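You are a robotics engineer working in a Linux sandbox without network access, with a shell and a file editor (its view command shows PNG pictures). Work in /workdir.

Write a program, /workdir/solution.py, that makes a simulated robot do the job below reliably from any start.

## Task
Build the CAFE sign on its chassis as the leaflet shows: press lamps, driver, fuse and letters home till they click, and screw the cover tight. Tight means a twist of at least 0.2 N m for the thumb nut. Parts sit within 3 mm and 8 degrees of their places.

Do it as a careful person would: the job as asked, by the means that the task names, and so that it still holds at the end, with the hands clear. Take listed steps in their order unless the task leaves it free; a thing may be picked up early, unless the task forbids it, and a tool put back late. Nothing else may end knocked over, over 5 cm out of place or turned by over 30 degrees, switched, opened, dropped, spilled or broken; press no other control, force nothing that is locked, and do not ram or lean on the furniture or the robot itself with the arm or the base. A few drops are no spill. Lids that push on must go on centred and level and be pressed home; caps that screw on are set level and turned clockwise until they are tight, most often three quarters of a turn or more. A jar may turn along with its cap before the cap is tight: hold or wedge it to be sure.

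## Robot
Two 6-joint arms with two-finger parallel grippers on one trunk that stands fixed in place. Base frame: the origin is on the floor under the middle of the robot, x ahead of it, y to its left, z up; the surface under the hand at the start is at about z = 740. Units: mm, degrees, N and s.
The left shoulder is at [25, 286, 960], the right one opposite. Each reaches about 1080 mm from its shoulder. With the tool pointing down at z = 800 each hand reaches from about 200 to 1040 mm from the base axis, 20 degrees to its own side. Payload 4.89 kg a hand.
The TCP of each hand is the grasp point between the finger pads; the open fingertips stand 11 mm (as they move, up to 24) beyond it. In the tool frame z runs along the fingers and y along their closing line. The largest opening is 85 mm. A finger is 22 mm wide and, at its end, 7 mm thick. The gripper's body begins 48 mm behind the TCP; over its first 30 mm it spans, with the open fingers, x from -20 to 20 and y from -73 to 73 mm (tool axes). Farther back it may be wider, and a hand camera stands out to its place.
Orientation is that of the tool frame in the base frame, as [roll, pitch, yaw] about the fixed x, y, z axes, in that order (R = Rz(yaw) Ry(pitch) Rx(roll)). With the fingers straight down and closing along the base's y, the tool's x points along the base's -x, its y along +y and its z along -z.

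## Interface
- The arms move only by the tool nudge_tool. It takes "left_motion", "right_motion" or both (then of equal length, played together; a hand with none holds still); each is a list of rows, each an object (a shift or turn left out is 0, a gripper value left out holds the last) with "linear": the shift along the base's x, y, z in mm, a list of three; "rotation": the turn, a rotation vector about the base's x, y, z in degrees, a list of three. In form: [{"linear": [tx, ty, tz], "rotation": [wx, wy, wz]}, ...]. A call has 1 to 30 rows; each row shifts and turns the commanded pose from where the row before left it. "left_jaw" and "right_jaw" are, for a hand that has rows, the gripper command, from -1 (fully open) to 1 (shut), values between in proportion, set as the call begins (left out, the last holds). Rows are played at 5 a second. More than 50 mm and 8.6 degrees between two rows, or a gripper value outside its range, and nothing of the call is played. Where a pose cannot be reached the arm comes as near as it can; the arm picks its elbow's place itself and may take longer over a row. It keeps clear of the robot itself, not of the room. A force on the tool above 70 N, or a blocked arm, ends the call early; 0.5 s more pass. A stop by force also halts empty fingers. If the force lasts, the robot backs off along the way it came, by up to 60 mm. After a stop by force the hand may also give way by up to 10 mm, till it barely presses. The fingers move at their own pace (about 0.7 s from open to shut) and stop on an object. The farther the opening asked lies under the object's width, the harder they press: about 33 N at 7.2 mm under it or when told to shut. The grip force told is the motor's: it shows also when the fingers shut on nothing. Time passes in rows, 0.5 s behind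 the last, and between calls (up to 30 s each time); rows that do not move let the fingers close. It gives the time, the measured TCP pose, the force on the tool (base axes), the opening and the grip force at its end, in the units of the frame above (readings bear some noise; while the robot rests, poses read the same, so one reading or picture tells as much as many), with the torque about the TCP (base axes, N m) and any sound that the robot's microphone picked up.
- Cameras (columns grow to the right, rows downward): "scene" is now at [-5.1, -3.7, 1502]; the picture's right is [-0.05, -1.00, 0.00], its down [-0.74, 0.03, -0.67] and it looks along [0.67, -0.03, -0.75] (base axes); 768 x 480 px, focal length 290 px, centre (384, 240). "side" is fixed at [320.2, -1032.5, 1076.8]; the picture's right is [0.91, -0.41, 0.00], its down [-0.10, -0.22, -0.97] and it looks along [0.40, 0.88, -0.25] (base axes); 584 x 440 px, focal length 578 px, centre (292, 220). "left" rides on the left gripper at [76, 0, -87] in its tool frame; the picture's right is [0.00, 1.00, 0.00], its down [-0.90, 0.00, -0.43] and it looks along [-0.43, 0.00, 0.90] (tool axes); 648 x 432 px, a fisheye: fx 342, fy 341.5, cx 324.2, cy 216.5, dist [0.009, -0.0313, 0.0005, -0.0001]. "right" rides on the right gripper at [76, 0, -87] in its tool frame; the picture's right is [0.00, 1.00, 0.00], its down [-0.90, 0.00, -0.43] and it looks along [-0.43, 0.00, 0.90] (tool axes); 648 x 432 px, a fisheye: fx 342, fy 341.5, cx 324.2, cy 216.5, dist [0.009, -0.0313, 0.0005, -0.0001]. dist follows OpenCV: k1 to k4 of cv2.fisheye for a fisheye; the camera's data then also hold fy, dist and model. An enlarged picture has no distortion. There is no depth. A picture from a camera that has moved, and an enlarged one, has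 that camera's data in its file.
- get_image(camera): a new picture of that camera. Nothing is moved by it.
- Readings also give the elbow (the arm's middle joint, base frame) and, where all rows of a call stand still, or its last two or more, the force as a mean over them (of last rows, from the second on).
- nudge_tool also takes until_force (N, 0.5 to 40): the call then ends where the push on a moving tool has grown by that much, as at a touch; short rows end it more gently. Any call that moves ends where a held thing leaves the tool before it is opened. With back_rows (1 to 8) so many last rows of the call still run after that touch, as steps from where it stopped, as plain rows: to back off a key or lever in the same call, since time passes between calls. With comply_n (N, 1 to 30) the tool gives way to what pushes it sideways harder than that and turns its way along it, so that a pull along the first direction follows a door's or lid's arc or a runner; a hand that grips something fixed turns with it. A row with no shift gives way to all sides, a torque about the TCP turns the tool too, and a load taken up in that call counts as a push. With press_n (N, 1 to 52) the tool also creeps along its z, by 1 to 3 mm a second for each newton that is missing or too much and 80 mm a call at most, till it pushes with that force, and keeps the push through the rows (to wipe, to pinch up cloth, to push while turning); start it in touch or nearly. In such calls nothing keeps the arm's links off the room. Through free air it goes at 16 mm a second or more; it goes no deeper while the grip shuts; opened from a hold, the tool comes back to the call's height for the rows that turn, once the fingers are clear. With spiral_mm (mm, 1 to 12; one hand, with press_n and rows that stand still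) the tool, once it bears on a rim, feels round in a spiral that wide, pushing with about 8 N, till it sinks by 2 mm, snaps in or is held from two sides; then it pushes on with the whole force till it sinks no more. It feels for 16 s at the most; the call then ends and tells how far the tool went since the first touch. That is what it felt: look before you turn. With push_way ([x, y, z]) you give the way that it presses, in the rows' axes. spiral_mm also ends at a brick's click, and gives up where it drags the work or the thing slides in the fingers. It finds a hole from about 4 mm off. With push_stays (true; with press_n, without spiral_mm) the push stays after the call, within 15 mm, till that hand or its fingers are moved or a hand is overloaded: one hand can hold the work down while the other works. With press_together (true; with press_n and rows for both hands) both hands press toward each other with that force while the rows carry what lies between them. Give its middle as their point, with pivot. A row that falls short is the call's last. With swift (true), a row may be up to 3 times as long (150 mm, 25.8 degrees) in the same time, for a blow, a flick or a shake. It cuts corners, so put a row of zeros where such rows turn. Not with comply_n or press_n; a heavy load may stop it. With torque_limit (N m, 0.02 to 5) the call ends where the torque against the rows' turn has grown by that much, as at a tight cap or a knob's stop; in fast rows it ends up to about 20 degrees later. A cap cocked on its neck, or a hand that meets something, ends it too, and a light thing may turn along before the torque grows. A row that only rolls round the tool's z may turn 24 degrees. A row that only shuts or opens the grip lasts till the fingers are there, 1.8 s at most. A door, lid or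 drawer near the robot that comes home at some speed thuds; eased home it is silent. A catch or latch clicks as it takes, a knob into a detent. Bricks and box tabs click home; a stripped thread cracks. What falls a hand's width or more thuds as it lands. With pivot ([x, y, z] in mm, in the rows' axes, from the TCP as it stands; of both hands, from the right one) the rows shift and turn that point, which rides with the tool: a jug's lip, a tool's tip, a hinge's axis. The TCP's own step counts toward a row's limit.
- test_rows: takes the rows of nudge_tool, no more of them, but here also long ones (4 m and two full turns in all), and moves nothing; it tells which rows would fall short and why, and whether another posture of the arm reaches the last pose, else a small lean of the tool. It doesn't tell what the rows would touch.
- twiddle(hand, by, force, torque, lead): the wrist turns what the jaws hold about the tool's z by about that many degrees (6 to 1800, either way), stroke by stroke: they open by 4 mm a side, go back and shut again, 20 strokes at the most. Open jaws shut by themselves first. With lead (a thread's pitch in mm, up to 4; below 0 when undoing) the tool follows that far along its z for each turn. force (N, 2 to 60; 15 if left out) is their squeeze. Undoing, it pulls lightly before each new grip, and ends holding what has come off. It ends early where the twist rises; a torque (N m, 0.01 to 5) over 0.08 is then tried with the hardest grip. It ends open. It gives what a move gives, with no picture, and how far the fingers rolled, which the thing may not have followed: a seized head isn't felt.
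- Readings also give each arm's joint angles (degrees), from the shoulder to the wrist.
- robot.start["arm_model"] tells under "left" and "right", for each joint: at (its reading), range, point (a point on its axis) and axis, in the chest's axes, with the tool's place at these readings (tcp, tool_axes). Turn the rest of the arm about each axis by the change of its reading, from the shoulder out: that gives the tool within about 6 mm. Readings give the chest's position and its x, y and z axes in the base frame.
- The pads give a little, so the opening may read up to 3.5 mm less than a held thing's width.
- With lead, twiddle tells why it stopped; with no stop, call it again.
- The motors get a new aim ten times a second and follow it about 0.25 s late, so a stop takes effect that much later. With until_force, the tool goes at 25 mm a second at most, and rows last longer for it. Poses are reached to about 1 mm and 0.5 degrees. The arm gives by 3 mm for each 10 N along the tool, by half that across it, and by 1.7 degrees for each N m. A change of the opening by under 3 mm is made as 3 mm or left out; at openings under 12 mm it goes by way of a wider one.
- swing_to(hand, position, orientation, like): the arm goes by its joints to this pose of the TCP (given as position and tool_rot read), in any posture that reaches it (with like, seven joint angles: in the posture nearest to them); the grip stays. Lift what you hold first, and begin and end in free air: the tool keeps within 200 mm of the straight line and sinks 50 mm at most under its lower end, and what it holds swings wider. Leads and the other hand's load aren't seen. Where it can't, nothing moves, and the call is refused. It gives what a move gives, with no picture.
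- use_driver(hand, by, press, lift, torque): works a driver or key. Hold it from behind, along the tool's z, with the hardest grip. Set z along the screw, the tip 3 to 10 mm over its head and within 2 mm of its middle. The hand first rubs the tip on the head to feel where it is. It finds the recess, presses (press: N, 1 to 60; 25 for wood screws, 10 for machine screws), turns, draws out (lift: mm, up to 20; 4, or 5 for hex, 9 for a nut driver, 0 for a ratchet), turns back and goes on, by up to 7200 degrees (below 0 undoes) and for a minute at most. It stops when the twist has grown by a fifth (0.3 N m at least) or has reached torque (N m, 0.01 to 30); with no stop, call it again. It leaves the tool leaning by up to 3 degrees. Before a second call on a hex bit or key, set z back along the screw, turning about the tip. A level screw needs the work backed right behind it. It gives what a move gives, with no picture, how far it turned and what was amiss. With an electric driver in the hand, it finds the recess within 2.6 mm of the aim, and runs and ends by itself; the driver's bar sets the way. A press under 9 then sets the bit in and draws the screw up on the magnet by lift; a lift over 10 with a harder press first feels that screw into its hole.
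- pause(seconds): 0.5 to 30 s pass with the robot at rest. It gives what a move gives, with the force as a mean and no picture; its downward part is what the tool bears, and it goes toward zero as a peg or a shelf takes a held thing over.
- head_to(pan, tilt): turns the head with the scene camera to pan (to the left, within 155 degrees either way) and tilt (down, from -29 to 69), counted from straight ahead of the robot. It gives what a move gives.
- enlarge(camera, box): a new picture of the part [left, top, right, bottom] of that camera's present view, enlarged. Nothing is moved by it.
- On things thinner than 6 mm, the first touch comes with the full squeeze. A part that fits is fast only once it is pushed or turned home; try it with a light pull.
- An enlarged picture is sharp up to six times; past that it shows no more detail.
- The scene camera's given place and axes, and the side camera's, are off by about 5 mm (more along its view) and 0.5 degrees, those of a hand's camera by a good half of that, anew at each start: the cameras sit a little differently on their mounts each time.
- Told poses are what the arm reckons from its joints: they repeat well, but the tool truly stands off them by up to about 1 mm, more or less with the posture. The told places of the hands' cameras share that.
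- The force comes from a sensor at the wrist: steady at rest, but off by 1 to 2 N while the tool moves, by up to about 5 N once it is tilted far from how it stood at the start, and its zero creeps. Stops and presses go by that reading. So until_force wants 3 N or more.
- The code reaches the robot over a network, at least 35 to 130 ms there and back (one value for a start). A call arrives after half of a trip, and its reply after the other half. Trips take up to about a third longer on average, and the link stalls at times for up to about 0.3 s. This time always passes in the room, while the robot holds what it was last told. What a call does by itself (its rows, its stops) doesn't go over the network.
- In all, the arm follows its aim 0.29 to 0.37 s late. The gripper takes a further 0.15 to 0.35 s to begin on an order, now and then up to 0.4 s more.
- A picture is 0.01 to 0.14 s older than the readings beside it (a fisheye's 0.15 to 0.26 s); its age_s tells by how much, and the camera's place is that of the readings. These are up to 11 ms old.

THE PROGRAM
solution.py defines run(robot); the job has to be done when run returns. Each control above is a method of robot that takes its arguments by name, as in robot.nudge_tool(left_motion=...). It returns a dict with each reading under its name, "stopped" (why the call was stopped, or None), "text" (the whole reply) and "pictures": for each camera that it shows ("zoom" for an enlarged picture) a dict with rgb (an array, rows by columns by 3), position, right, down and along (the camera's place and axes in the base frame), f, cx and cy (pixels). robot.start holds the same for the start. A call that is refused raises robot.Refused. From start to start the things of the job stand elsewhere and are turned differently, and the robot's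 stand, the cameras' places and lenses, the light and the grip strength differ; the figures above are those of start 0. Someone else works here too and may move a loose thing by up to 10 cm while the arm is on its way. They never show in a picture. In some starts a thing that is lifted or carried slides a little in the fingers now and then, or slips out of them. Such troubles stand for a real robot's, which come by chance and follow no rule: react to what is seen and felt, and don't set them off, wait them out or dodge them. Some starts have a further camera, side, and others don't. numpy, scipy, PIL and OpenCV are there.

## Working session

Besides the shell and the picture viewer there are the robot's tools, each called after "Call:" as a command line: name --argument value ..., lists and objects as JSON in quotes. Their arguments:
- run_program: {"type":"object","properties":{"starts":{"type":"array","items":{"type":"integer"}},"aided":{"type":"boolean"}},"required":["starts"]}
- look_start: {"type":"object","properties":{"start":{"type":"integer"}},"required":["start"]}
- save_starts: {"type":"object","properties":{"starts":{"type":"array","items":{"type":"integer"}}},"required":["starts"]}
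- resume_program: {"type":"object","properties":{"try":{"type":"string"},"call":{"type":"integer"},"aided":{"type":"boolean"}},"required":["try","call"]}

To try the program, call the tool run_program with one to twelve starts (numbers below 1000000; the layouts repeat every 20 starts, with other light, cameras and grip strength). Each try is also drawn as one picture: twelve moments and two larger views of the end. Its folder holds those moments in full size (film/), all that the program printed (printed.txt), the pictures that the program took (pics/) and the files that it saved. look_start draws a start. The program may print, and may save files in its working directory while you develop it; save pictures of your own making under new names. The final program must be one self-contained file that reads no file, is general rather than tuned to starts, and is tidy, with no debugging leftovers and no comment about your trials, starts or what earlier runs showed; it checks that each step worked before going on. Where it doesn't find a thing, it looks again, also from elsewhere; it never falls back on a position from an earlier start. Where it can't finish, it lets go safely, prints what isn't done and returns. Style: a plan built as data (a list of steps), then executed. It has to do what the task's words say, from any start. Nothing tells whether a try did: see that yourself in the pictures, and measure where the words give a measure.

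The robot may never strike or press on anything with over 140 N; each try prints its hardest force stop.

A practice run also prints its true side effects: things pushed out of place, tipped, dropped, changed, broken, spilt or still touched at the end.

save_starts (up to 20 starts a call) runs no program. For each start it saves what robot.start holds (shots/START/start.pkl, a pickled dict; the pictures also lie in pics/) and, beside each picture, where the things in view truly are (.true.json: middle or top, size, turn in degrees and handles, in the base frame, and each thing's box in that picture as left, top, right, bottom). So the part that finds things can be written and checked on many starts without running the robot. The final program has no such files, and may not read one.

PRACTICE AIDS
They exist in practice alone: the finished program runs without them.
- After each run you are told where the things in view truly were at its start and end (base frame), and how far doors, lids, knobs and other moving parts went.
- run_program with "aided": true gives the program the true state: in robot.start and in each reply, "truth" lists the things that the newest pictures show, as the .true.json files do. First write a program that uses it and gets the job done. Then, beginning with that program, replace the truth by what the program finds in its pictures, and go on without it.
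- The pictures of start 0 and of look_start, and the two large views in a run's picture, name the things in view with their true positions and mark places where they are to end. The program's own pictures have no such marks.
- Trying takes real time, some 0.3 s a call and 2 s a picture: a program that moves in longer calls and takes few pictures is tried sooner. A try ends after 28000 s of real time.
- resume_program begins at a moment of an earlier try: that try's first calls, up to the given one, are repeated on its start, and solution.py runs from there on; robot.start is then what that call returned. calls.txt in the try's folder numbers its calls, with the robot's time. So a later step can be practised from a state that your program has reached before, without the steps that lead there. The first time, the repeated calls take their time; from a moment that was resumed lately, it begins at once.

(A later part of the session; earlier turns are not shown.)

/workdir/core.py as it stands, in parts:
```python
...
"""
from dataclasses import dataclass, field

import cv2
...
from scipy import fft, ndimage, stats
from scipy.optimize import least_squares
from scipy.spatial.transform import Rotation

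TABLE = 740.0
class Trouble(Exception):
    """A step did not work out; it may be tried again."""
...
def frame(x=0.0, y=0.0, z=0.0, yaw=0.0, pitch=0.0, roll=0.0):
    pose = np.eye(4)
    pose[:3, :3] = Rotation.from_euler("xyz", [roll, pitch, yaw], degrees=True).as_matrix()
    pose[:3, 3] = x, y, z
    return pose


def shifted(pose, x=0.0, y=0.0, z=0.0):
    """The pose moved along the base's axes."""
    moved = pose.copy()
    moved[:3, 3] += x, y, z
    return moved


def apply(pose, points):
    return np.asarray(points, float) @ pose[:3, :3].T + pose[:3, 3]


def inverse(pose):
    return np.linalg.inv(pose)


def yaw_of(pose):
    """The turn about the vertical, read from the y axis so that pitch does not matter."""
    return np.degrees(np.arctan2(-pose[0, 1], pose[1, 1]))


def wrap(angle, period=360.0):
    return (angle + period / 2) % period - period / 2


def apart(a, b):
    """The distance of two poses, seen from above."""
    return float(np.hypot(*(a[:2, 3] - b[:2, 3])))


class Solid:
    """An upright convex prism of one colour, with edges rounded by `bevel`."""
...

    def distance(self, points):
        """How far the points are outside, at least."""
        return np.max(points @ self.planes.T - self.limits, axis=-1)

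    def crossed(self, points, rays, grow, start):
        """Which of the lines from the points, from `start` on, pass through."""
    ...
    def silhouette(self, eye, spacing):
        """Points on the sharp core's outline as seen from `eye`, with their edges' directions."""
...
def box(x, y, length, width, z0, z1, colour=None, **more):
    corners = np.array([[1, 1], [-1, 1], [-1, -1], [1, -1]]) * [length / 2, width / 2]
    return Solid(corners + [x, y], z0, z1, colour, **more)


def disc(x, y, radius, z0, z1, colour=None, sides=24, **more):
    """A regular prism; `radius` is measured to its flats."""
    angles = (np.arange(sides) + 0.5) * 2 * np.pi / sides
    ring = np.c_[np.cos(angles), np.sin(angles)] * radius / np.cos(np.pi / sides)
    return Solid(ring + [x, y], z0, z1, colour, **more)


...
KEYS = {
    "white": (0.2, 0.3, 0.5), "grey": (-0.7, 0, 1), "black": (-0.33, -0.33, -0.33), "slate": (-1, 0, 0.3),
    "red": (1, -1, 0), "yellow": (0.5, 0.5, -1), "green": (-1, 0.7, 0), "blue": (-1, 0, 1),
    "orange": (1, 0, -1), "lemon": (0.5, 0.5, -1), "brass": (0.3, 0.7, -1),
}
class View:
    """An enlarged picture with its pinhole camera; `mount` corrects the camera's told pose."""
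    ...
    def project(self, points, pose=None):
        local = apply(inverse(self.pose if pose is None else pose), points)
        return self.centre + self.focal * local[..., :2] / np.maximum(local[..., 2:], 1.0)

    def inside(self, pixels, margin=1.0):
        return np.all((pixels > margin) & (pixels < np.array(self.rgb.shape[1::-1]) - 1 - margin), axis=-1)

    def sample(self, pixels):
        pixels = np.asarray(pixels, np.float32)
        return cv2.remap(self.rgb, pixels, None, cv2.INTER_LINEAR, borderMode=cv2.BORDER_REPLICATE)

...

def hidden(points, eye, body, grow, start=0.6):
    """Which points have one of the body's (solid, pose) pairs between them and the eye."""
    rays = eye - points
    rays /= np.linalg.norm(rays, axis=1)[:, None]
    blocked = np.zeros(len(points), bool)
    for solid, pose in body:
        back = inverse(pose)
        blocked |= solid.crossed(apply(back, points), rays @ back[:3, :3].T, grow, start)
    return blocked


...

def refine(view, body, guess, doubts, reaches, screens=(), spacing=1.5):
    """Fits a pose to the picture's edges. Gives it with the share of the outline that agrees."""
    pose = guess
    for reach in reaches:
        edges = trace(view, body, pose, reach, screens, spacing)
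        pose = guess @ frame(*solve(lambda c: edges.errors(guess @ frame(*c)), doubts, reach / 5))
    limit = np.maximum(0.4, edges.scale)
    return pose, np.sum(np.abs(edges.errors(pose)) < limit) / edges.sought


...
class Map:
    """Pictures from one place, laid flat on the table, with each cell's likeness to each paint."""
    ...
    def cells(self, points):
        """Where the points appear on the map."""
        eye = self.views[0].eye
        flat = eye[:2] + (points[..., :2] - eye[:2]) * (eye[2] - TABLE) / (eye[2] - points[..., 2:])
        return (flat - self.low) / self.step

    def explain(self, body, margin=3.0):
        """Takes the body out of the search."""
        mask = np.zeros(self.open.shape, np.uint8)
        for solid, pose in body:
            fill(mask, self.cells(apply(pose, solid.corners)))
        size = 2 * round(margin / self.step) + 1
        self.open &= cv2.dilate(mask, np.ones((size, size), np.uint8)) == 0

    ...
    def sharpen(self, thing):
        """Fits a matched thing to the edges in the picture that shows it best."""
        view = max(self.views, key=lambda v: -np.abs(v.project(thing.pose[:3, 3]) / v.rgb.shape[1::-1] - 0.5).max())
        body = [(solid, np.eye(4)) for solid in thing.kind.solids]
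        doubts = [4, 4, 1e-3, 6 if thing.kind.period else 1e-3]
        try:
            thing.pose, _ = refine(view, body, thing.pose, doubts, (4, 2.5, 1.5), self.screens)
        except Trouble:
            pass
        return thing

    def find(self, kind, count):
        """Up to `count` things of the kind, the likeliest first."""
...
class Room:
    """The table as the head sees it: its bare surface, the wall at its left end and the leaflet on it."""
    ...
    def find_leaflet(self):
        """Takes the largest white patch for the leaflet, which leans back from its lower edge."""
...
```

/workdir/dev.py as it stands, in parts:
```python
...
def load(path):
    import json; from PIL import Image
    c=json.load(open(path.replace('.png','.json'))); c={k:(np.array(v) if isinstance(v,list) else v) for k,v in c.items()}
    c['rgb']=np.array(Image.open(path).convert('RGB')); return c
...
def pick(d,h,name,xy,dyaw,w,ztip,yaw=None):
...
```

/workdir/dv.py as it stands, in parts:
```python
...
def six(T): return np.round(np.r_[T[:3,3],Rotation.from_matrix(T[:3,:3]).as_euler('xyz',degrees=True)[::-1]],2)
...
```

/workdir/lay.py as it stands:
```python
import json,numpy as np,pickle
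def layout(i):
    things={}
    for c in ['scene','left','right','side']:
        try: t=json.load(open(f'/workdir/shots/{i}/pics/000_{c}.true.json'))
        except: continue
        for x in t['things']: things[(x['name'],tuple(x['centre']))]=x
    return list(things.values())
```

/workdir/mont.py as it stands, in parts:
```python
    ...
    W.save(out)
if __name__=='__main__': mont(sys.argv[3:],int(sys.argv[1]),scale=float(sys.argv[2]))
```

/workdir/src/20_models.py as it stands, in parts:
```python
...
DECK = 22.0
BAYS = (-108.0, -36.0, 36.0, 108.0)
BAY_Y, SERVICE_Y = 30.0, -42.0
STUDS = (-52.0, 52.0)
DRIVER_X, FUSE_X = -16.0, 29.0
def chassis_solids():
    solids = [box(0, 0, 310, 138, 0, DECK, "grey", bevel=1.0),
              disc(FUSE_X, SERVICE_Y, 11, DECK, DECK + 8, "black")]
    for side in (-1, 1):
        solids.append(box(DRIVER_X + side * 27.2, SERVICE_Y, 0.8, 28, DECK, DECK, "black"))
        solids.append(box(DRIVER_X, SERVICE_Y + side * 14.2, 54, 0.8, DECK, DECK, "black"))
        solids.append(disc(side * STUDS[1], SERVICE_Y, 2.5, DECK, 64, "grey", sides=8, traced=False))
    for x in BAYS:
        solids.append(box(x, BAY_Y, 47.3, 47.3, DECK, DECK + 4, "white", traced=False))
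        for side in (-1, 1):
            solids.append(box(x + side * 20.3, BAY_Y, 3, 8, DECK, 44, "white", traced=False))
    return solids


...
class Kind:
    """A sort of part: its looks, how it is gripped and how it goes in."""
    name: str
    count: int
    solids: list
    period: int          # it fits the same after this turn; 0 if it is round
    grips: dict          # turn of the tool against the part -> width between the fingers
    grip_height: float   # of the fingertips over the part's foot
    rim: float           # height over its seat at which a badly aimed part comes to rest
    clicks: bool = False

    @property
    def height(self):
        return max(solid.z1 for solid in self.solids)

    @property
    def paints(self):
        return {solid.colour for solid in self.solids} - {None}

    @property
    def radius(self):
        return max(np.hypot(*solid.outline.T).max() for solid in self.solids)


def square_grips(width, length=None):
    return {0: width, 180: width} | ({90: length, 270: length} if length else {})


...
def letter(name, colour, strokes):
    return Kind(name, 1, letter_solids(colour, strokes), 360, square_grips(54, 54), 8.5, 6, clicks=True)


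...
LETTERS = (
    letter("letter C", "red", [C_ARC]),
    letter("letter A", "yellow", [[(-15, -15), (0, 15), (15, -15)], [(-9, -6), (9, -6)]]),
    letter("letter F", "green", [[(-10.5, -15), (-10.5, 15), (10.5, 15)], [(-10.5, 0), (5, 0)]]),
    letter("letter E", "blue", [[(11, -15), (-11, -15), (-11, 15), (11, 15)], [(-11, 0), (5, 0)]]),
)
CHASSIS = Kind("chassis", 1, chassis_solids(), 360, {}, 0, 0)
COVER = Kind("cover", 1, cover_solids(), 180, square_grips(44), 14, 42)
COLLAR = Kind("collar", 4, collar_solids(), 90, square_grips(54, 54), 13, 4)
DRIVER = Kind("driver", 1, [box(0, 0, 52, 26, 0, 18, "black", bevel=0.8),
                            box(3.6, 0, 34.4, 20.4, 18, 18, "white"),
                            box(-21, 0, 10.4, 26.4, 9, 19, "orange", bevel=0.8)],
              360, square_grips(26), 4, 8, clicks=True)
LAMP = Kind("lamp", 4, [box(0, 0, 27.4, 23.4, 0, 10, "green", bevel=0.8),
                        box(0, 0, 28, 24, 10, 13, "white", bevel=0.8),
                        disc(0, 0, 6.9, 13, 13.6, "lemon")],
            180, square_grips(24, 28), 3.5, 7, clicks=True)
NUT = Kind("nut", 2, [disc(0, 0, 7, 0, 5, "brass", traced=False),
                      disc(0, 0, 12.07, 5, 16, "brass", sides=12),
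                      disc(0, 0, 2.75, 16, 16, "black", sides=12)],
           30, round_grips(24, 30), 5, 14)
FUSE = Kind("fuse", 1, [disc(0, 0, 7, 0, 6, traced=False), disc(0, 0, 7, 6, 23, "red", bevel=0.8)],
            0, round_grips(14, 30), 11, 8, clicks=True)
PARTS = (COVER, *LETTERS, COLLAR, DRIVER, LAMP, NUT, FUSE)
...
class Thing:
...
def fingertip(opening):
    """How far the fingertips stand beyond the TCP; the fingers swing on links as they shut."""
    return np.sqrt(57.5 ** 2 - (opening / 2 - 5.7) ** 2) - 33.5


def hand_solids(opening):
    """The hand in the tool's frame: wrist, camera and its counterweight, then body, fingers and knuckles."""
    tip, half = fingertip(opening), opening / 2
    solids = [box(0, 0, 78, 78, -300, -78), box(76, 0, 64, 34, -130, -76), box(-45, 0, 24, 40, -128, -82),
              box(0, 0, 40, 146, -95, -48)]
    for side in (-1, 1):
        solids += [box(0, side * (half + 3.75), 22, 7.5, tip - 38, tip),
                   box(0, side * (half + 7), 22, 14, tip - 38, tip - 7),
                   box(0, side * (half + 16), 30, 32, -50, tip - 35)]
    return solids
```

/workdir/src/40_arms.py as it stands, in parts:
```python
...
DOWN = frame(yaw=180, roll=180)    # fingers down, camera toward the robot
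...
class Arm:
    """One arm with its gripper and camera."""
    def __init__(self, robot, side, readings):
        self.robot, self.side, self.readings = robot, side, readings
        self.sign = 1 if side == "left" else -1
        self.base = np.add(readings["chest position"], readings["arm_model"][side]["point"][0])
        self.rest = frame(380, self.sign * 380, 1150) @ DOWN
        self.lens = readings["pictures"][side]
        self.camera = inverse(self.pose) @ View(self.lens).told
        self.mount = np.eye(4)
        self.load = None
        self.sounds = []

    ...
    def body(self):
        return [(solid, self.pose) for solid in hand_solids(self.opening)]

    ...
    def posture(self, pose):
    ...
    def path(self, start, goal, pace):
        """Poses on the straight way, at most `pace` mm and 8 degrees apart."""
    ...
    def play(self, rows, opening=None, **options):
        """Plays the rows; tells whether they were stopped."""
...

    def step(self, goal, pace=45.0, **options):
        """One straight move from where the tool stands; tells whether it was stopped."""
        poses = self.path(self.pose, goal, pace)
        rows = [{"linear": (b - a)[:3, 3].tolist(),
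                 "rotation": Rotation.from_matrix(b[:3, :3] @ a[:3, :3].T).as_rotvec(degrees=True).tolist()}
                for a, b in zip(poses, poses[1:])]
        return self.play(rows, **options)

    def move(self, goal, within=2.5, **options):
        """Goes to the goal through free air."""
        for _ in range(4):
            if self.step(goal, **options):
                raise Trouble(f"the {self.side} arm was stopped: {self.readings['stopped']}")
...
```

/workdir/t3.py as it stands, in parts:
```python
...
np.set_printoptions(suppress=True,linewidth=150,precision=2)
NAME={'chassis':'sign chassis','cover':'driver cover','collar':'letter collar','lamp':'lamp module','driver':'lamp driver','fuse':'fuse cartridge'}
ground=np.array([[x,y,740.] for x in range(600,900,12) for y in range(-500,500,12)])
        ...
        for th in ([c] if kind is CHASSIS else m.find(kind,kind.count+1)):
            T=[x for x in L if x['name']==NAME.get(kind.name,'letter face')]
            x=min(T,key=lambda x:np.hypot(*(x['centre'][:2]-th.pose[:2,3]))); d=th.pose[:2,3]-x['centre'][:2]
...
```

```bash
cd /workdir; python - <<'E'
s=open('src/10_geometry.py').read()
s=s.replace('''    def distance(self, points):''','''    def placed(self, pose):
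        """A copy that is shifted, and turned about the vertical."""
        outline = self.outline @ pose[:2, :2].T + pose[:2, 3]
        return Solid(outline, self.z0 + pose[2, 3], self.z1 + pose[2, 3], self.colour, self.bevel, self.traced)

    def distance(self, points):''')
s=s.replace('''def apart(a, b):''','''def level(pose):
    """The pose set upright on the table."""
    return frame(pose[0, 3], pose[1, 3], TABLE, yaw_of(pose))


def apart(a, b):''')
s=s.replace("from dataclasses import dataclass, field\n","from dataclasses import dataclass, replace\nfrom functools import cache, cached_property\n")
open('src/10_geometry.py','w').write(s)

s=open('src/30_vision.py').read()
a=s.index('def hidden(')
s=s[:a]+'''def hidden(points, eye, body, grow, start):
    """Which points have one of the body's (solid, pose) pairs between them and the eye."""
    rays = (eye - points) / np.linalg.norm(eye - points, axis=1)[:, None]
    blocked = np.zeros(len(points), bool)
    for solid, pose in body:
        back = inverse(pose)
        blocked |= solid.crossed(apply(back, points), rays @ back[:3, :3].T, grow, start)
    return blocked


@dataclass
class Edges:
    """Points of a model's outline, and the lines of a picture on which they were found."""
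    view: View
    points: np.ndarray
    normals: np.ndarray
    offsets: np.ndarray
    scale: np.ndarray    # mm for each pixel
    sought: int

    def errors(self, pose, camera=None):
        pixels = self.view.project(apply(pose, self.points), camera)
        return (np.sum(pixels * self.normals, 1) - self.offsets) * self.scale

    def agreement(self, pose):
        """The share of the outline that lies on an edge."""
        return np.sum(np.abs(self.errors(pose)) < np.maximum(0.4, self.scale)) / self.sought


class Outline:
    """The part of a model's outline that a picture shows, in the model's frame."""

    def __init__(self, view, solids, pose, screens, spacing):
        self.view = view
        eye = apply(inverse(pose), view.eye)
        traced = [solid for solid in solids if solid.traced]
        pieces = [solid.silhouette(eye, spacing) for solid in traced]
        owners = np.repeat(np.array(traced), [len(points) for points, _ in pieces])
        points, directions = (np.vstack(column) for column in zip(*pieces))
        outward = np.cross(directions, eye - points)
        outward /= np.linalg.norm(outward, axis=1)[:, None]
        points += outward * np.array([[solid.bevel] for solid in owners])
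        placed = apply(pose, points)
        clear = view.inside(view.project(placed), 6) & ~hidden(placed, view.eye, screens, 1.5, 3.0)
        beyond, colours = points + 0.8 * outward + [0, 0, 0.05], np.array([solid.colour for solid in owners])
        rays = (eye - beyond) / np.linalg.norm(eye - beyond, axis=1)[:, None]
        for solid in solids:
            if solid.z1 > solid.z0:
                rows = np.nonzero(clear & (owners != solid))[0]
                start = np.where(colours[rows] == solid.colour, -40.0, 2.0)
                clear[rows] = ~solid.crossed(beyond[rows], rays[rows], 0.0, start)
        if clear.sum() < 12:
            raise Trouble("too little of the thing is in view")
        self.points, self.directions = points[clear], directions[clear]
        self.keys = np.array([KEYS[colour] for colour in colours[clear]])

    def trace(self, pose, reach):
        """Finds the picture's edge within `reach` mm of each point."""
        view, points = self.view, apply(pose, self.points)
        pixels = view.project(points)
        along = view.project(apply(pose, self.points + 0.1 * self.directions)) - pixels
        along /= np.linalg.norm(along, axis=1)[:, None] + 1e-9
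        normals = np.c_[-along[:, 1], along[:, 0]]
        scale = apply(inverse(view.pose), points)[:, 2] / view.focal
        span = np.clip(reach / scale, 2.5, 60)
        steps = np.arange(-np.ceil(span.max()) - 3, np.ceil(span.max()) + 3.1, 0.5)
        lines = pixels[:, None] + steps[None, :, None] * normals[:, None]
        colours = sum(view.sample(lines + aside * along[:, None]) for aside in (-2, -1, 0, 1, 2)) / 5
        drop = -2 * ndimage.gaussian_filter1d(np.einsum("nsc,nc->ns", colours, self.keys), 1.6, axis=1, order=1)
        peaks = (drop > np.roll(drop, 1, 1)) & (drop >= np.roll(drop, -1, 1)) & (np.abs(steps) <= span[:, None])
        best = np.argmax(np.where(peaks, drop * np.exp(-(steps / span[:, None]) ** 2), 0), axis=1)
        rows, best = np.arange(len(points)), best.clip(1, len(steps) - 2)
        left, top, right = (drop[rows, best + i] for i in (-1, 0, 1))
        found = peaks[rows, best] & (top > 2.5)
        place = steps[best] + 0.25 * (right - left) / np.maximum(2 * top - left - right, 1e-6)
        offsets = np.sum(pixels * normals, 1) + place
        return Edges(view, self.points[found], normals[found], offsets[found], scale[found], len(points))


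def solve(errors, doubts, tolerance):
    """The changes, of about the given sizes, that best explain edges good to `tolerance` mm."""
    doubts = np.array(doubts, float)
    change = np.zeros(len(doubts))
    for _ in range(4):
        now = errors(change * doubts)
        slopes = np.array([errors((change + 0.01 * unit) * doubts) - now for unit in np.eye(len(doubts))]).T / 0.01
        weights = 1 / (1 + (now / tolerance) ** 2) / (4 * tolerance) ** 2
        change -= np.linalg.solve(slopes.T * weights @ slopes + np.eye(len(doubts)), slopes.T @ (weights * now) + change)
    return change * doubts


def refine(view, solids, guess, doubts, reaches, screens=(), spacing=1.5):
    """Fits a pose to the picture's edges. Gives it with the share of the outline that agrees."""
    pose = guess
    for index, reach in enumerate(reaches):
        if index % 2 == 0:
            outline = Outline(view, solids, pose, screens, spacing)
        edges = outline.trace(pose, reach)
        pose = guess @ frame(*solve(lambda c: edges.errors(guess @ frame(*c)), doubts, reach / 5))
    return pose, edges.agreement(pose)


def calibrate(views, screens, solids, guess, doubts):
    """Fits a thing's place and turn on the table together with the mount of the camera that took the views.

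    `doubts` has three entries for the thing and six for the mount."""
    pose = guess
    for reach in (12, 6, 3, 1.5, 0.8, 0.8):
        found = [Outline(view, solids, pose, screen, 2.5).trace(pose, reach) for view, screen in zip(views, screens)]

        def errors(change):
            moved, camera = guess @ frame(change[0], change[1], 0, change[2]), frame(*change[3:])
            return np.concatenate([edges.errors(moved, edges.view.told @ camera) for edges in found])

        best = solve(errors, doubts, max(reach / 5, 0.3))
        pose, mount = guess @ frame(best[0], best[1], 0, best[2]), frame(*best[3:])
        for view in views:
            view.pose = view.told @ mount
    return pose, mount, np.mean([edges.agreement(pose) for edges in found])


'''
open('src/30_vision.py','w').write(s)
s=open('src/10_geometry.py').read().replace("from scipy.optimize import least_squares\n","")
open('src/10_geometry.py','w').write(s)
s=open('src/35_search.py').read()
s=s.replace("        body = [(solid, np.eye(4)) for solid in thing.kind.solids]\n","").replace("refine(view, body,","refine(view, thing.kind.solids,")
s=s.replace('''    def explain(''','''    def shows(self, thing):
        """Whether most of the thing would be seen, if it were there."""
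        corners = np.vstack([apply(pose, solid.corners) for solid, pose in thing.body])
        columns, rows = self.cells(corners).T
        return ndimage.map_coordinates(self.open.astype(np.uint8), [rows, columns], order=0).mean() > 0.85

    def explain(''')
open('src/35_search.py','w').write(s)

s=open('src/20_models.py').read()
s=s.replace("    rim: float           # height over its seat at which a badly aimed part comes to rest\n","    lead: float          # height over its seat down to which it touches nothing\n    rim: float           # height over its seat at which a badly aimed part comes to rest\n")
s=s.replace("@property\n    def height","@cached_property\n    def height").replace("@property\n    def radius","@cached_property\n    def radius").replace("@property\n    def paints","@cached_property\n    def paints")
s=s.replace('''

def square_grips''','''
    @cached_property
    def bulk(self):
        """One solid that takes in the whole part."""
        points = np.vstack([solid.outline for solid in self.solids]).astype(np.float32)
        return Solid(cv2.convexHull(points)[:, 0], 0, self.height)


def square_grips''')
s=s.replace("8.5, 6, clicks","8.5, 11, 6, clicks").replace("{}, 0, 0)","{}, 0, 0, 0)").replace("14, 42)","14, 47, 14)").replace("13, 4)","13, 27, 4)").replace("square_grips(26), 4, 8,","square_grips(26, 52), 4, 14, 8,").replace("3.5, 7,","3.5, 13, 7,").replace("5, 14)","6, 19, 14)").replace("11, 8,","11, 14, 8,")
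s=s.replace("disc(FUSE_X, SERVICE_Y, 11,","disc(FUSE_X, SERVICE_Y, 10.5,").replace('box(3.6, 0, 34.4','box(5.2, 0, 34.4').replace('7, 0, 5, "brass"','7, 0, 7, "brass"').replace('12.07, 5, 16','12.07, 7, 18').replace('2.75, 16, 16','2.75, 18, 18')
s=s.replace('''def hand_solids(opening):''','''@cache
def hand_solids(opening):''')
s+='''@cache
def hand_points(opening):
    """Points all over the hand's surface."""
    clouds = []
    for solid in hand_solids(opening):
        low, high = solid.corners.min(axis=0), solid.corners.max(axis=0)
        spacing = 6 if high[2] - low[2] < 100 else 20
        axes = [np.linspace(a, b, int((b - a) / spacing) + 2) for a, b in zip(low, high)]
        points = np.stack(np.meshgrid(*axes), axis=-1).reshape(-1, 3)
        clouds.append(points[solid.distance(points) > -0.01])
    return np.vstack(clouds)


'''
open('src/20_models.py','w').write(s)
s=open('src/40_arms.py').read()
s=s.replace("hand_solids(self.opening)]","hand_solids(round(self.opening))]")
s=s.replace('''    def step(self, goal, pace=45.0, **options):
        """One straight move from where the tool stands; tells whether it was stopped."""
        poses = self.path(self.pose, goal, pace)
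''','''    def follow(self, poses, **options):
''').replace('''        return self.play(rows, **options)
''','''        return self.play(rows, **options)

    def step(self, goal, pace=45.0, **options):
        """One straight move from where the tool stands; tells whether it was stopped."""
        return self.follow(self.path(self.pose, goal, pace), **options)
''')
open('src/40_arms.py','w').write(s)
E
cat > src/50_planning.py <<'E'
# ---------------------------------------------------------------- planning

SKY = TABLE + 76.0     # what travels above this height clears everything on the table
TILTS = (0, -10, 10, -20, 20, -28, 28, -36, 36)
PLAY = 14              # how much wider than the part the fingers open to take it


@dataclass(eq=False)
class Grip:
    """A way for an arm to hold a kind of part. The tool tilts about the fingers' closing line."""
    arm: Arm
    kind: Kind
    turn: int
    tilt: int = 0

    @property
    def width(self):
        return self.kind.grips[self.turn]

    @cached_property
    def hold(self):
        """The tool's pose in the part's frame."""
        middle, tilt = (self.kind.grip_height + self.kind.height) / 2, np.radians(self.tilt)
        beyond = (middle - self.kind.grip_height - 11 * abs(np.sin(tilt))) / np.cos(tilt)
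        return frame(0, 0, middle, self.turn, self.tilt) @ DOWN @ frame(z=beyond - fingertip(self.width))


@dataclass
class Route:
    """The next leg of a part's way: to its seat, or to a spot on the table for a new grip."""
    thing: Thing
    grip: Grip
    goal: np.ndarray
    seats: bool
    cost: float


def aloft(tool, opening, load=None):
    """The tool's pose, raised until the hand and its load are above SKY."""
    points = hand_points(round(opening))
    if load:
        points = np.vstack([points, apply(load.pose, load.kind.bulk.corners)])
    return shifted(tool, z=max(0.0, SKY - apply(tool, points)[:, 2].min()))


class Bench:
    """What is known to stand on the table, and the ways to get at it."""

    def __init__(self, arms):
        self.arms = arms
        self.room = None
        self.sign = Thing(CHASSIS, np.eye(4))
        self.loose = []
        self.missing = {kind: kind.count for kind in PARTS}

    def add_to_sign(self, kind, seat):
        solids = self.sign.kind.solids + [solid.placed(seat) for solid in kind.solids]
        self.sign.kind = replace(self.sign.kind, solids=solids)
        self.missing[kind] -= 1

    def update(self, kind, seen):
        """Replaces what is known of the kind by what the map shows."""
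        known = [thing for thing in self.loose if thing.kind is kind]
        out_of_sight = [thing for thing in known if not seen.shows(thing)]
        found = seen.find(kind, self.missing[kind])
        kept = [old for old in out_of_sight if all(apart(old.pose, new.pose) > kind.radius for new in found)]
        self.loose = [thing for thing in self.loose if thing.kind is not kind] + (found + kept)[:self.missing[kind]]
        return found

    def obstacles(self, near, reach, but=None):
        things = [thing for thing in self.loose if thing is not but and apart(thing.pose, near) < reach + thing.kind.radius]
        body = [(thing.kind.bulk, thing.pose) for thing in things]
        if but is not self.sign and apart(self.sign.pose, near) < reach + self.sign.kind.radius:
            body += [(solid, pose) for solid, pose in self.sign.body if solid.z1 - solid.z0 > 2]
        return body

    def headroom(self, arm, tool, opening):
        """How far the arm stays from the wall and the leaflet."""
        points, joints = apply(tool, hand_points(round(opening))), arm.posture(tool).joints
        gaps = [self.room.wall - points[:, 1].max(), self.room.wall - joints[:, 1].max() - 55]
        for solid, pose in self.room.leaflet:
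            back = inverse(pose)
            gaps += [solid.distance(apply(back, points)).min(), solid.distance(apply(back, joints)).min() - 60]
        return min(gaps)

    def effort(self, grip, pose, play=PLAY, but=None):
        """How awkward the grip is on a part with that pose; infinite if it can't be done."""
        arm, tool, opening = grip.arm, pose @ grip.hold, grip.width + play
        postures = [arm.posture(shifted(tool, z=rise)) for rise in (0, SKY - pose[2, 3])]
        spare, roll = min(p.spare for p in postures), max(abs(p.roll) for p in postures)
        if spare < 7 or roll > 165:
            return np.inf
        points = apply(tool, hand_points(opening))
        points = points[points[:, 2] < SKY]
        gap = min(self.headroom(arm, tool, opening) - 3, 12.0 if points[:, 2].min() > TABLE + 2 else 0.0)
        obstacles = self.obstacles(pose, 120, but)
        for where in {id(at): at for _, at in obstacles}.values():
            local = apply(inverse(where), points)
            for solid in (solid for solid, at in obstacles if at is where):
                gap = min(gap, solid.distance(local[local[:, 2] < solid.z1 + 12]).min(initial=np.inf))
        if gap < 1.0:
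            return np.inf
        return abs(grip.tilt) / 8 + max(0, 35 - spare) / 12 + (12 - gap) ** 2 / 20 + (roll / 130) ** 2

    def options(self, kind, pose, tilts, play=PLAY, but=None):
        """The possible grips with their efforts, the easiest first."""
        grips = [Grip(arm, kind, turn, tilt) for arm in self.arms for turn in kind.grips for tilt in tilts]
        rated = [(self.effort(grip, pose, play, but), grip) for grip in grips]
        return sorted((pair for pair in rated if pair[0] < np.inf), key=lambda pair: pair[0])

    def route(self, kind, seat):
        """The best next leg for getting a loose part of the kind into the seat."""
        fits = self.options(kind, self.sign.pose @ seat, (0,), play=8)
        things = [thing for thing in self.loose if thing.kind is kind]
        if not fits or not things:
            raise Trouble(f"no {kind.name} is in sight" if fits else "no hand reaches the seat")
        routes = []
        for thing in things:
            for effort, grip in self.options(kind, thing.pose, (0,), but=thing):
                routes += [Route(thing, grip, seat @ frame(yaw=fit.turn - grip.turn), True, effort + fitting)
                           for fitting, fit in fits
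                           if fit.arm is grip.arm and (fit.turn - grip.turn) % max(kind.period, 1) == 0]
        if min((route.cost for route in routes), default=np.inf) > 5:
            routes += [route for thing in things for route in self.detours(thing, fits)]
        if not routes:
            raise Trouble(f"no hand can take the {kind.name}")
        return min(routes, key=lambda route: route.cost)

    def detours(self, thing, fits):
        """Legs to free spots where a hand that reaches the seat can take the thing over."""
        kind = thing.kind
        picks = self.options(kind, thing.pose, TILTS, but=thing)
        picks = list({pick[1].arm: pick for pick in reversed(picks)}.values())
        fits = list({(fit[1].arm, fit[1].turn % max(kind.period, 1)): fit for fit in reversed(fits)}.values())
        for effort, grip in picks:
            for fitting, fit in fits:
                for spot in self.spots(thing, grip.arm, fit.arm):
                    poses = [frame(*spot, TABLE, yaw) for yaw in range(0, 360, 45)]
                    costs = [self.effort(grip, pose, but=thing) + self.handover(fit, pose, thing) for pose in poses]
                    if min(costs) < np.inf:
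                        cost = effort + fitting + min(costs) + 2
                        yield Route(thing, grip, poses[np.argmin(costs)], False, cost)
                        if min(costs) < 3:
                            break

    def handover(self, fit, pose, thing):
        """The effort of taking the thing from that pose with any grip that fits like `fit`."""
        turns = [turn for turn in fit.kind.grips if (turn - fit.turn) % max(fit.kind.period, 1) == 0]
        turn = min(turns, key=lambda turn: abs(wrap(turn + yaw_of(pose))))
        return self.effort(replace(fit, turn=turn), pose, but=thing)

    def spots(self, thing, *arms):
        """A few roomy places for the thing that the arms reach well."""
        points = self.room.survey.grid[::8, ::8].reshape(-1, 3)
        room = self.room.inland[::8, ::8].ravel() - 20
        for solid, pose in self.obstacles(thing.pose, np.inf, but=thing):
            room = np.minimum(room, solid.distance(apply(inverse(pose), points + [0, 0, 5])))
        room -= thing.kind.radius
        stretch = np.max([np.hypot(*(points - arm.base)[:, :2].T) for arm in arms], axis=0)
        merit = np.minimum(room, 45) - np.maximum(stretch - 870, 0) / 3 - np.hypot(*(points - self.sign.pose[:3, 3])[:, :2].T) / 30
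        chosen = []
        for index in np.argsort(-np.where(room > 0, merit, -np.inf))[:min(300, np.sum(room > 0))]:
            if len(chosen) < 6 and all(np.hypot(*(points[index, :2] - spot)) > 45 for spot in chosen):
                chosen.append(points[index, :2])
        return chosen


E
cat > src/90_plan.py <<'E'
# ---------------------------------------------------------------- the plan

@dataclass
class Step:
    name: str
    kind: Kind
    seat: np.ndarray    # in the chassis's frame


PLAN = [
    *(Step(f"lamp {n}", LAMP, frame(x, BAY_Y, DECK + 4.5)) for n, x in enumerate(BAYS, 1)),
    Step("driver", DRIVER, frame(DRIVER_X, SERVICE_Y, DECK)),
    Step("fuse", FUSE, frame(FUSE_X, SERVICE_Y, DECK)),
    *(Step(f"collar {n}", COLLAR, frame(x, BAY_Y, DECK)) for n, x in enumerate(BAYS, 1)),
    *(Step(kind.name, kind, frame(x, BAY_Y, DECK + 22)) for kind, x in zip(LETTERS, BAYS)),
    Step("cover", COVER, frame(0, SERVICE_Y, DECK)),
    *(Step(f"nut {n}", NUT, frame(x, SERVICE_Y, DECK + 28)) for n, x in enumerate(STUDS, 1)),
]
E
sh build.sh; cat > t6.py <<'E'
# offline planner check on all layouts (scene start pictures give the room)
from core import *
import pickle,sys,time
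from lay import layout
KIND={'driver cover':COVER,'letter collar':COLLAR,'lamp module':LAMP,'lamp driver':DRIVER,'fuse cartridge':FUSE}
ground=np.array([[x,y,740.] for x in range(600,900,12) for y in range(-500,500,12)])
def bench(s):
    st=pickle.load(open(f'shots/{s}/start.pkl','rb')); arms=[Arm(None,h,st) for h in ('left','right')]; b=Bench(arms)
    L=layout(s); k=0
    for t in L:
        p=frame(*t['centre'][:2],TABLE,t['yaw'])
        if 'chassis' in t['name']: b.sign.pose=p
        elif t['name']=='letter face': b.loose.append(Thing(LETTERS[k],p)); k+=1
        else: b.loose.append(Thing(KIND[t['name']],p))
    m=Map([View(st['pictures']['scene'])],(450,-780),(1200,800),2.0,ground); b.room=Room(m); m.explain(b.sign.body,15); b.room.find_leaflet()
    return b
if __name__=='__main__':
  for s in map(int,sys.argv[1:]):
    b=bench(s); t=time.time(); out=[]
    if s in (6,9): b.sign.pose=shifted(b.sign.pose,x=-42 if s==6 else -25)
    for step in PLAN:
        if step.kind is NUT: out.append('nut:'+str(len(b.options(NUT,b.sign.pose@step.seat,(0,),8)))); continue
        o=step.name[-6:].replace(' ','')+':'
        try:
            for i in range(4):
                r=b.route(step.kind,step.seat); o+=f'{r.grip.arm.side[0]}{r.grip.tilt or ""}({r.cost:.0f})'
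                if r.seats: b.loose.remove(r.thing); break
                r.thing.pose=r.goal
        except Trouble as e: o+='!!'+str(e)
        b.add_to_sign(step.kind,step.seat); out.append(o)
    print(s,round(time.time()-t),'wall',b.room.wall,[np.round(p[:2,3]).tolist() for _,p in b.room.leaflet],' '.join(out))
E
python t6.py $(seq 0 19)
```

```text
0 2 wall 586.0 [[949.0, -12.0]] lamp1:r(3) lamp2:l(3) lamp3:r(3) lamp4:l(5)r(3) driver:l(3) fuse:r(4) llar1:r(0) llar2:l(1) llar3:l(3)r(1) llar4:l(3)r(1) tterC:r(3) tterA:r(4) tterF:r(4) tterE:r(4) cover:l(3) nut:22 nut:22
1 4 wall 616.0 [[1045.0, -80.0]] lamp1:r(3) lamp2:r(3) lamp3:l(3) lamp4:l(5)l(3) driver:r(4) fuse:r(5) llar1:l(2)r(0) llar2:l(3)r(1) llar3:l(1) llar4:l(2) tterC:r(4) tterA:r(3) tterF:r(4) tterE:r(4) cover:l(6)r(4) nut:11 nut:22
2 6 wall 572.0 [[1020.0, -93.0]] lamp1:l(3) lamp2:r(3) lamp3:r(3) lamp4:r(4) driver:l(3) fuse:l(4) llar1:l(0) llar2:l(3) llar3:l-10(6)r(1) llar4:l-28(10)r(1) tterC:r-10(8)l(3) tterA:r(6) tterF:r(4) tterE:r(4) cover:l(3) nut:22 nut:22
3 4 wall 690.0 [[976.0, -78.0]] lamp1:l(3) lamp2:l(3) lamp3:r(4) lamp4:l(5)r(3) driver:l(3) fuse:r(4) llar1:l(0) llar2:l(1) llar3:l(3)r(1) llar4:l-20(8)r(1) tterC:r(5)l(3) tterA:l(4) tterF:r(4) tterE:r(4) cover:l(3) nut:22 nut:22
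4 3 wall 760.0 [[945.0, -44.0]] lamp1:l(3) lamp2:l(3) lamp3:l(3) lamp4:l(4) driver:l(3) fuse:l(4) llar1:l(0) llar2:l(1) llar3:l(1) llar4:l(0) tterC:r(5)l(3) tterA:l(4) tterF:r(4) tterE:l(3) cover:l(3) nut:22 nut:22
5 2 wall 682.0 [[973.0, 23.0]] lamp1:l(3) lamp2:r(4) lamp3:r(4) lamp4:r(5) driver:r(4) fuse:l(4) llar1:l(0) llar2:l(1) llar3:l(1) llar4:r(1) tterC:r(5) tterA:r(4) tterF:r(4) tterE:r-20(10)r(3) cover:l(5) nut:22 nut:22
6 4 wall 708.0 [[1020.0, 66.0]] lamp1:l(3) lamp2:l(3) lamp3:r(9) lamp4:l(8)r(4) driver:r(3) fuse:r-10(9)l(4) llar1:l(0) llar2:l(1) llar3:r(3) llar4:l(3)r(1) tterC:r(5)l(3) tterA:l(4) tterF:r(6) tterE:r-20(11)r(4) cover:l(3) nut:22 nut:22
7 2 wall 710.0 [[971.0, 74.0]] lamp1:l(3) lamp2:l(3) lamp3:l(3) lamp4:!!no hand reaches the seat driver:r(3) fuse:r(4) llar1:l(0) llar2:l(1) llar3:l(1) llar4:!!no hand reaches the seat tterC:l(3) tterA:r(5) tterF:l(4) tterE:!!no hand reaches the seat cover:l(3) nut:22 nut:22
8 1 wall 572.0 [[906.0, -34.0]] lamp1:r(3) lamp2:r(3) lamp3:r(3) lamp4:!!no hand can take the lamp driver:r(3) fuse:r(4) llar1:l(0) llar2:l(1) llar3:l(2) llar4:l-10(5)r(0) tterC:r(4) tterA:l(4) tterF:r(4) tterE:r(4) cover:r(3) nut:22 nut:22
9 2 wall 766.0 [[1016.0, 170.0]] lamp1:r(3) lamp2:l(3) lamp3:l(3) lamp4:l(3) driver:l(6) fuse:r(7)l(5) llar1:r(0) llar2:l(1) llar3:l(1) llar4:l-20(8)l(0) tterC:r(3) tterA:l(4) tterF:l(4) tterE:l(4) cover:l(4) nut:11 nut:11
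10 3 wall 776.0 [[952.0, 94.0]] lamp1:l(3) lamp2:l(3) lamp3:l(4) lamp4:l(3) driver:l(3) fuse:r(4) llar1:l(0) llar2:l(1) llar3:l(1) llar4:l(0) tterC:l(4) tterA:r(7) tterF:r(3) tterE:l-10(8)l(3) cover:l(3) nut:22 nut:22
11 3 wall 676.0 [[973.0, -36.0]] lamp1:l(3) lamp2:r(3) lamp3:l(3) lamp4:r(3) driver:l(4) fuse:r(4) llar1:l(0) llar2:l(1) llar3:l(1) llar4:l(0) tterC:r(5) tterA:l(3) tterF:r(4) tterE:r(6)l(3) cover:r(3) nut:22 nut:22
12 1 wall 616.0 [[939.0, -59.0]] lamp1:l(3) lamp2:l(3) lamp3:l(3) lamp4:l-10(8)r(3) driver:r(3) fuse:r(4) llar1:l(0) llar2:l(1) llar3:l(1) llar4:l-10(5)r(0) tterC:r(4) tterA:r(3) tterF:r(4) tterE:r(4) cover:r(3) nut:22 nut:22
13 1 wall 762.0 [[936.0, 57.0]] lamp1:l(3) lamp2:l(3) lamp3:l(3) lamp4:l(3) driver:r(3) fuse:r(4) llar1:l(0) llar2:l(1) llar3:l(1) llar4:l(1) tterC:r(4) tterA:r(4) tterF:l(3) tterE:r(4) cover:l(3) nut:22 nut:22
14 3 wall 720.0 [[999.0, 133.0]] lamp1:l(3) lamp2:l(4) lamp3:r(3) lamp4:l-20(11)r(3) driver:r(3) fuse:r(4) llar1:l(0) llar2:l(1) llar3:l(1) llar4:l(2) tterC:r-20(10)l(3) tterA:l(5) tterF:r(4) tterE:r-20(10)r(3) cover:l(3) nut:22 nut:22
15 4 wall 610.0 [[963.0, -14.0]] lamp1:l(3) lamp2:r(3) lamp3:r(3) lamp4:r(3) driver:r(3) fuse:r(4) llar1:l(0) llar2:l(1) llar3:l(3)r(1) llar4:l(3)r(1) tterC:r(6)l(3) tterA:r(3) tterF:r(4) tterE:r(3) cover:l(3) nut:22 nut:22
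16 2 wall 670.0 [[985.0, 39.0]] lamp1:l(3) lamp2:l(4) lamp3:l(5)r(3) lamp4:r(3) driver:l(4) fuse:l(4) llar1:l(0) llar2:l(1) llar3:l(1) llar4:l(1) tterC:r(4) tterA:r(3) tterF:r(4) tterE:r(4) cover:l(3) nut:22 nut:22
17 1 wall 674.0 [[937.0, -24.0]] lamp1:l(3) lamp2:r(3) lamp3:l(3) lamp4:r(3) driver:r(3) fuse:r(4) llar1:l(0) llar2:l(1) llar3:l(1) llar4:l-10(6)r(0) tterC:r(3) tterA:r(3) tterF:r(4) tterE:r(4) cover:l(3) nut:22 nut:22
18 2 wall 570.0 [[1008.0, -129.0]] lamp1:r(3) lamp2:r(3) lamp3:r(6)l(3) lamp4:r-20(10)r(3) driver:r(3) fuse:r(4) llar1:r(2) llar2:l(3) llar3:l(1) llar4:l(2) tterC:r(5) tterA:r(6) tterF:l(4) tterE:r(4) cover:r(3) nut:11 nut:11
19 1 wall 562.0 [[952.0, -159.0]] lamp1:r(3) lamp2:l(3) lamp3:r(3) lamp4:r(3) driver:r(3) fuse:l(4) llar1:r(0) llar2:r(1) llar3:r(1) llar4:l(3)r(0) tterC:r(4) tterA:r(4) tterF:r(4) tterE:r(3) cover:l(3) nut:22 nut:22
```

```bash
cd /workdir; cat > t7.py <<'E'
from t6 import *
from dv import six
np.set_printoptions(suppress=True,precision=1)
b=bench(7); print(six(b.sign.pose),[(six(p),s.outline) for s,p in b.room.leaflet])
def why(b,kind,pose,tilts=(0,)):
  for arm in b.arms:
    for turn in kind.grips:
      for tilt in tilts:
        g=Grip(arm,kind,turn,tilt); tool=pose@g.hold; p=arm.posture(shifted(tool,z=SKY-pose[2,3]))
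        if p.spare>-20: print(arm.side,turn,tilt,round(p.spare),round(p.roll),round(b.headroom(arm,tool,g.width+8)))
why(b,LAMP,b.sign.pose@PLAN[3].seat)
b=bench(8); print(six(b.sign.pose),[(six(p),s.outline) for s,p in b.room.leaflet]); t=max((t for t in b.loose if t.kind is LAMP),key=lambda t:t.pose[0,3]); print(six(t.pose)); why(b,LAMP,t.pose,(0,-20))
E
python t7.py
```

```text
[782.  71. 740. -52.   0.   0.] [(array([971.2,  74. , 740. ,  -0.9,  22. ,  -0. ]), array([[  80.,  237.],
       [   0.,  237.],
       [   0., -237.],
       [  80., -237.]]))]
left 0 0 5 -33 65
left 180 0 5 147 64
left 90 0 5 57 72
left 270 0 5 -123 51
right 0 0 1 -71 65
right 180 0 1 109 64
right 90 0 1 19 72
right 270 0 1 -161 51
[748. -66. 740. -91.   0.   0.] [(array([906.5, -34. , 740. ,  -8.8,  22. ,   0. ]), array([[  80.,  147.],
       [   0.,  147.],
       [   0., -147.],
       [  80., -147.]]))]
[ 883. -141.  740.   27.    0.    0.]
left 270 -20 1 -38 -15
right 0 0 48 17 -14
right 0 -20 139 18 -10
right 180 0 48 -163 -40
right 90 0 48 107 -31
right 90 -20 30 114 -40
right 270 0 48 -73 -31
right 270 -20 59 -78 -15
```

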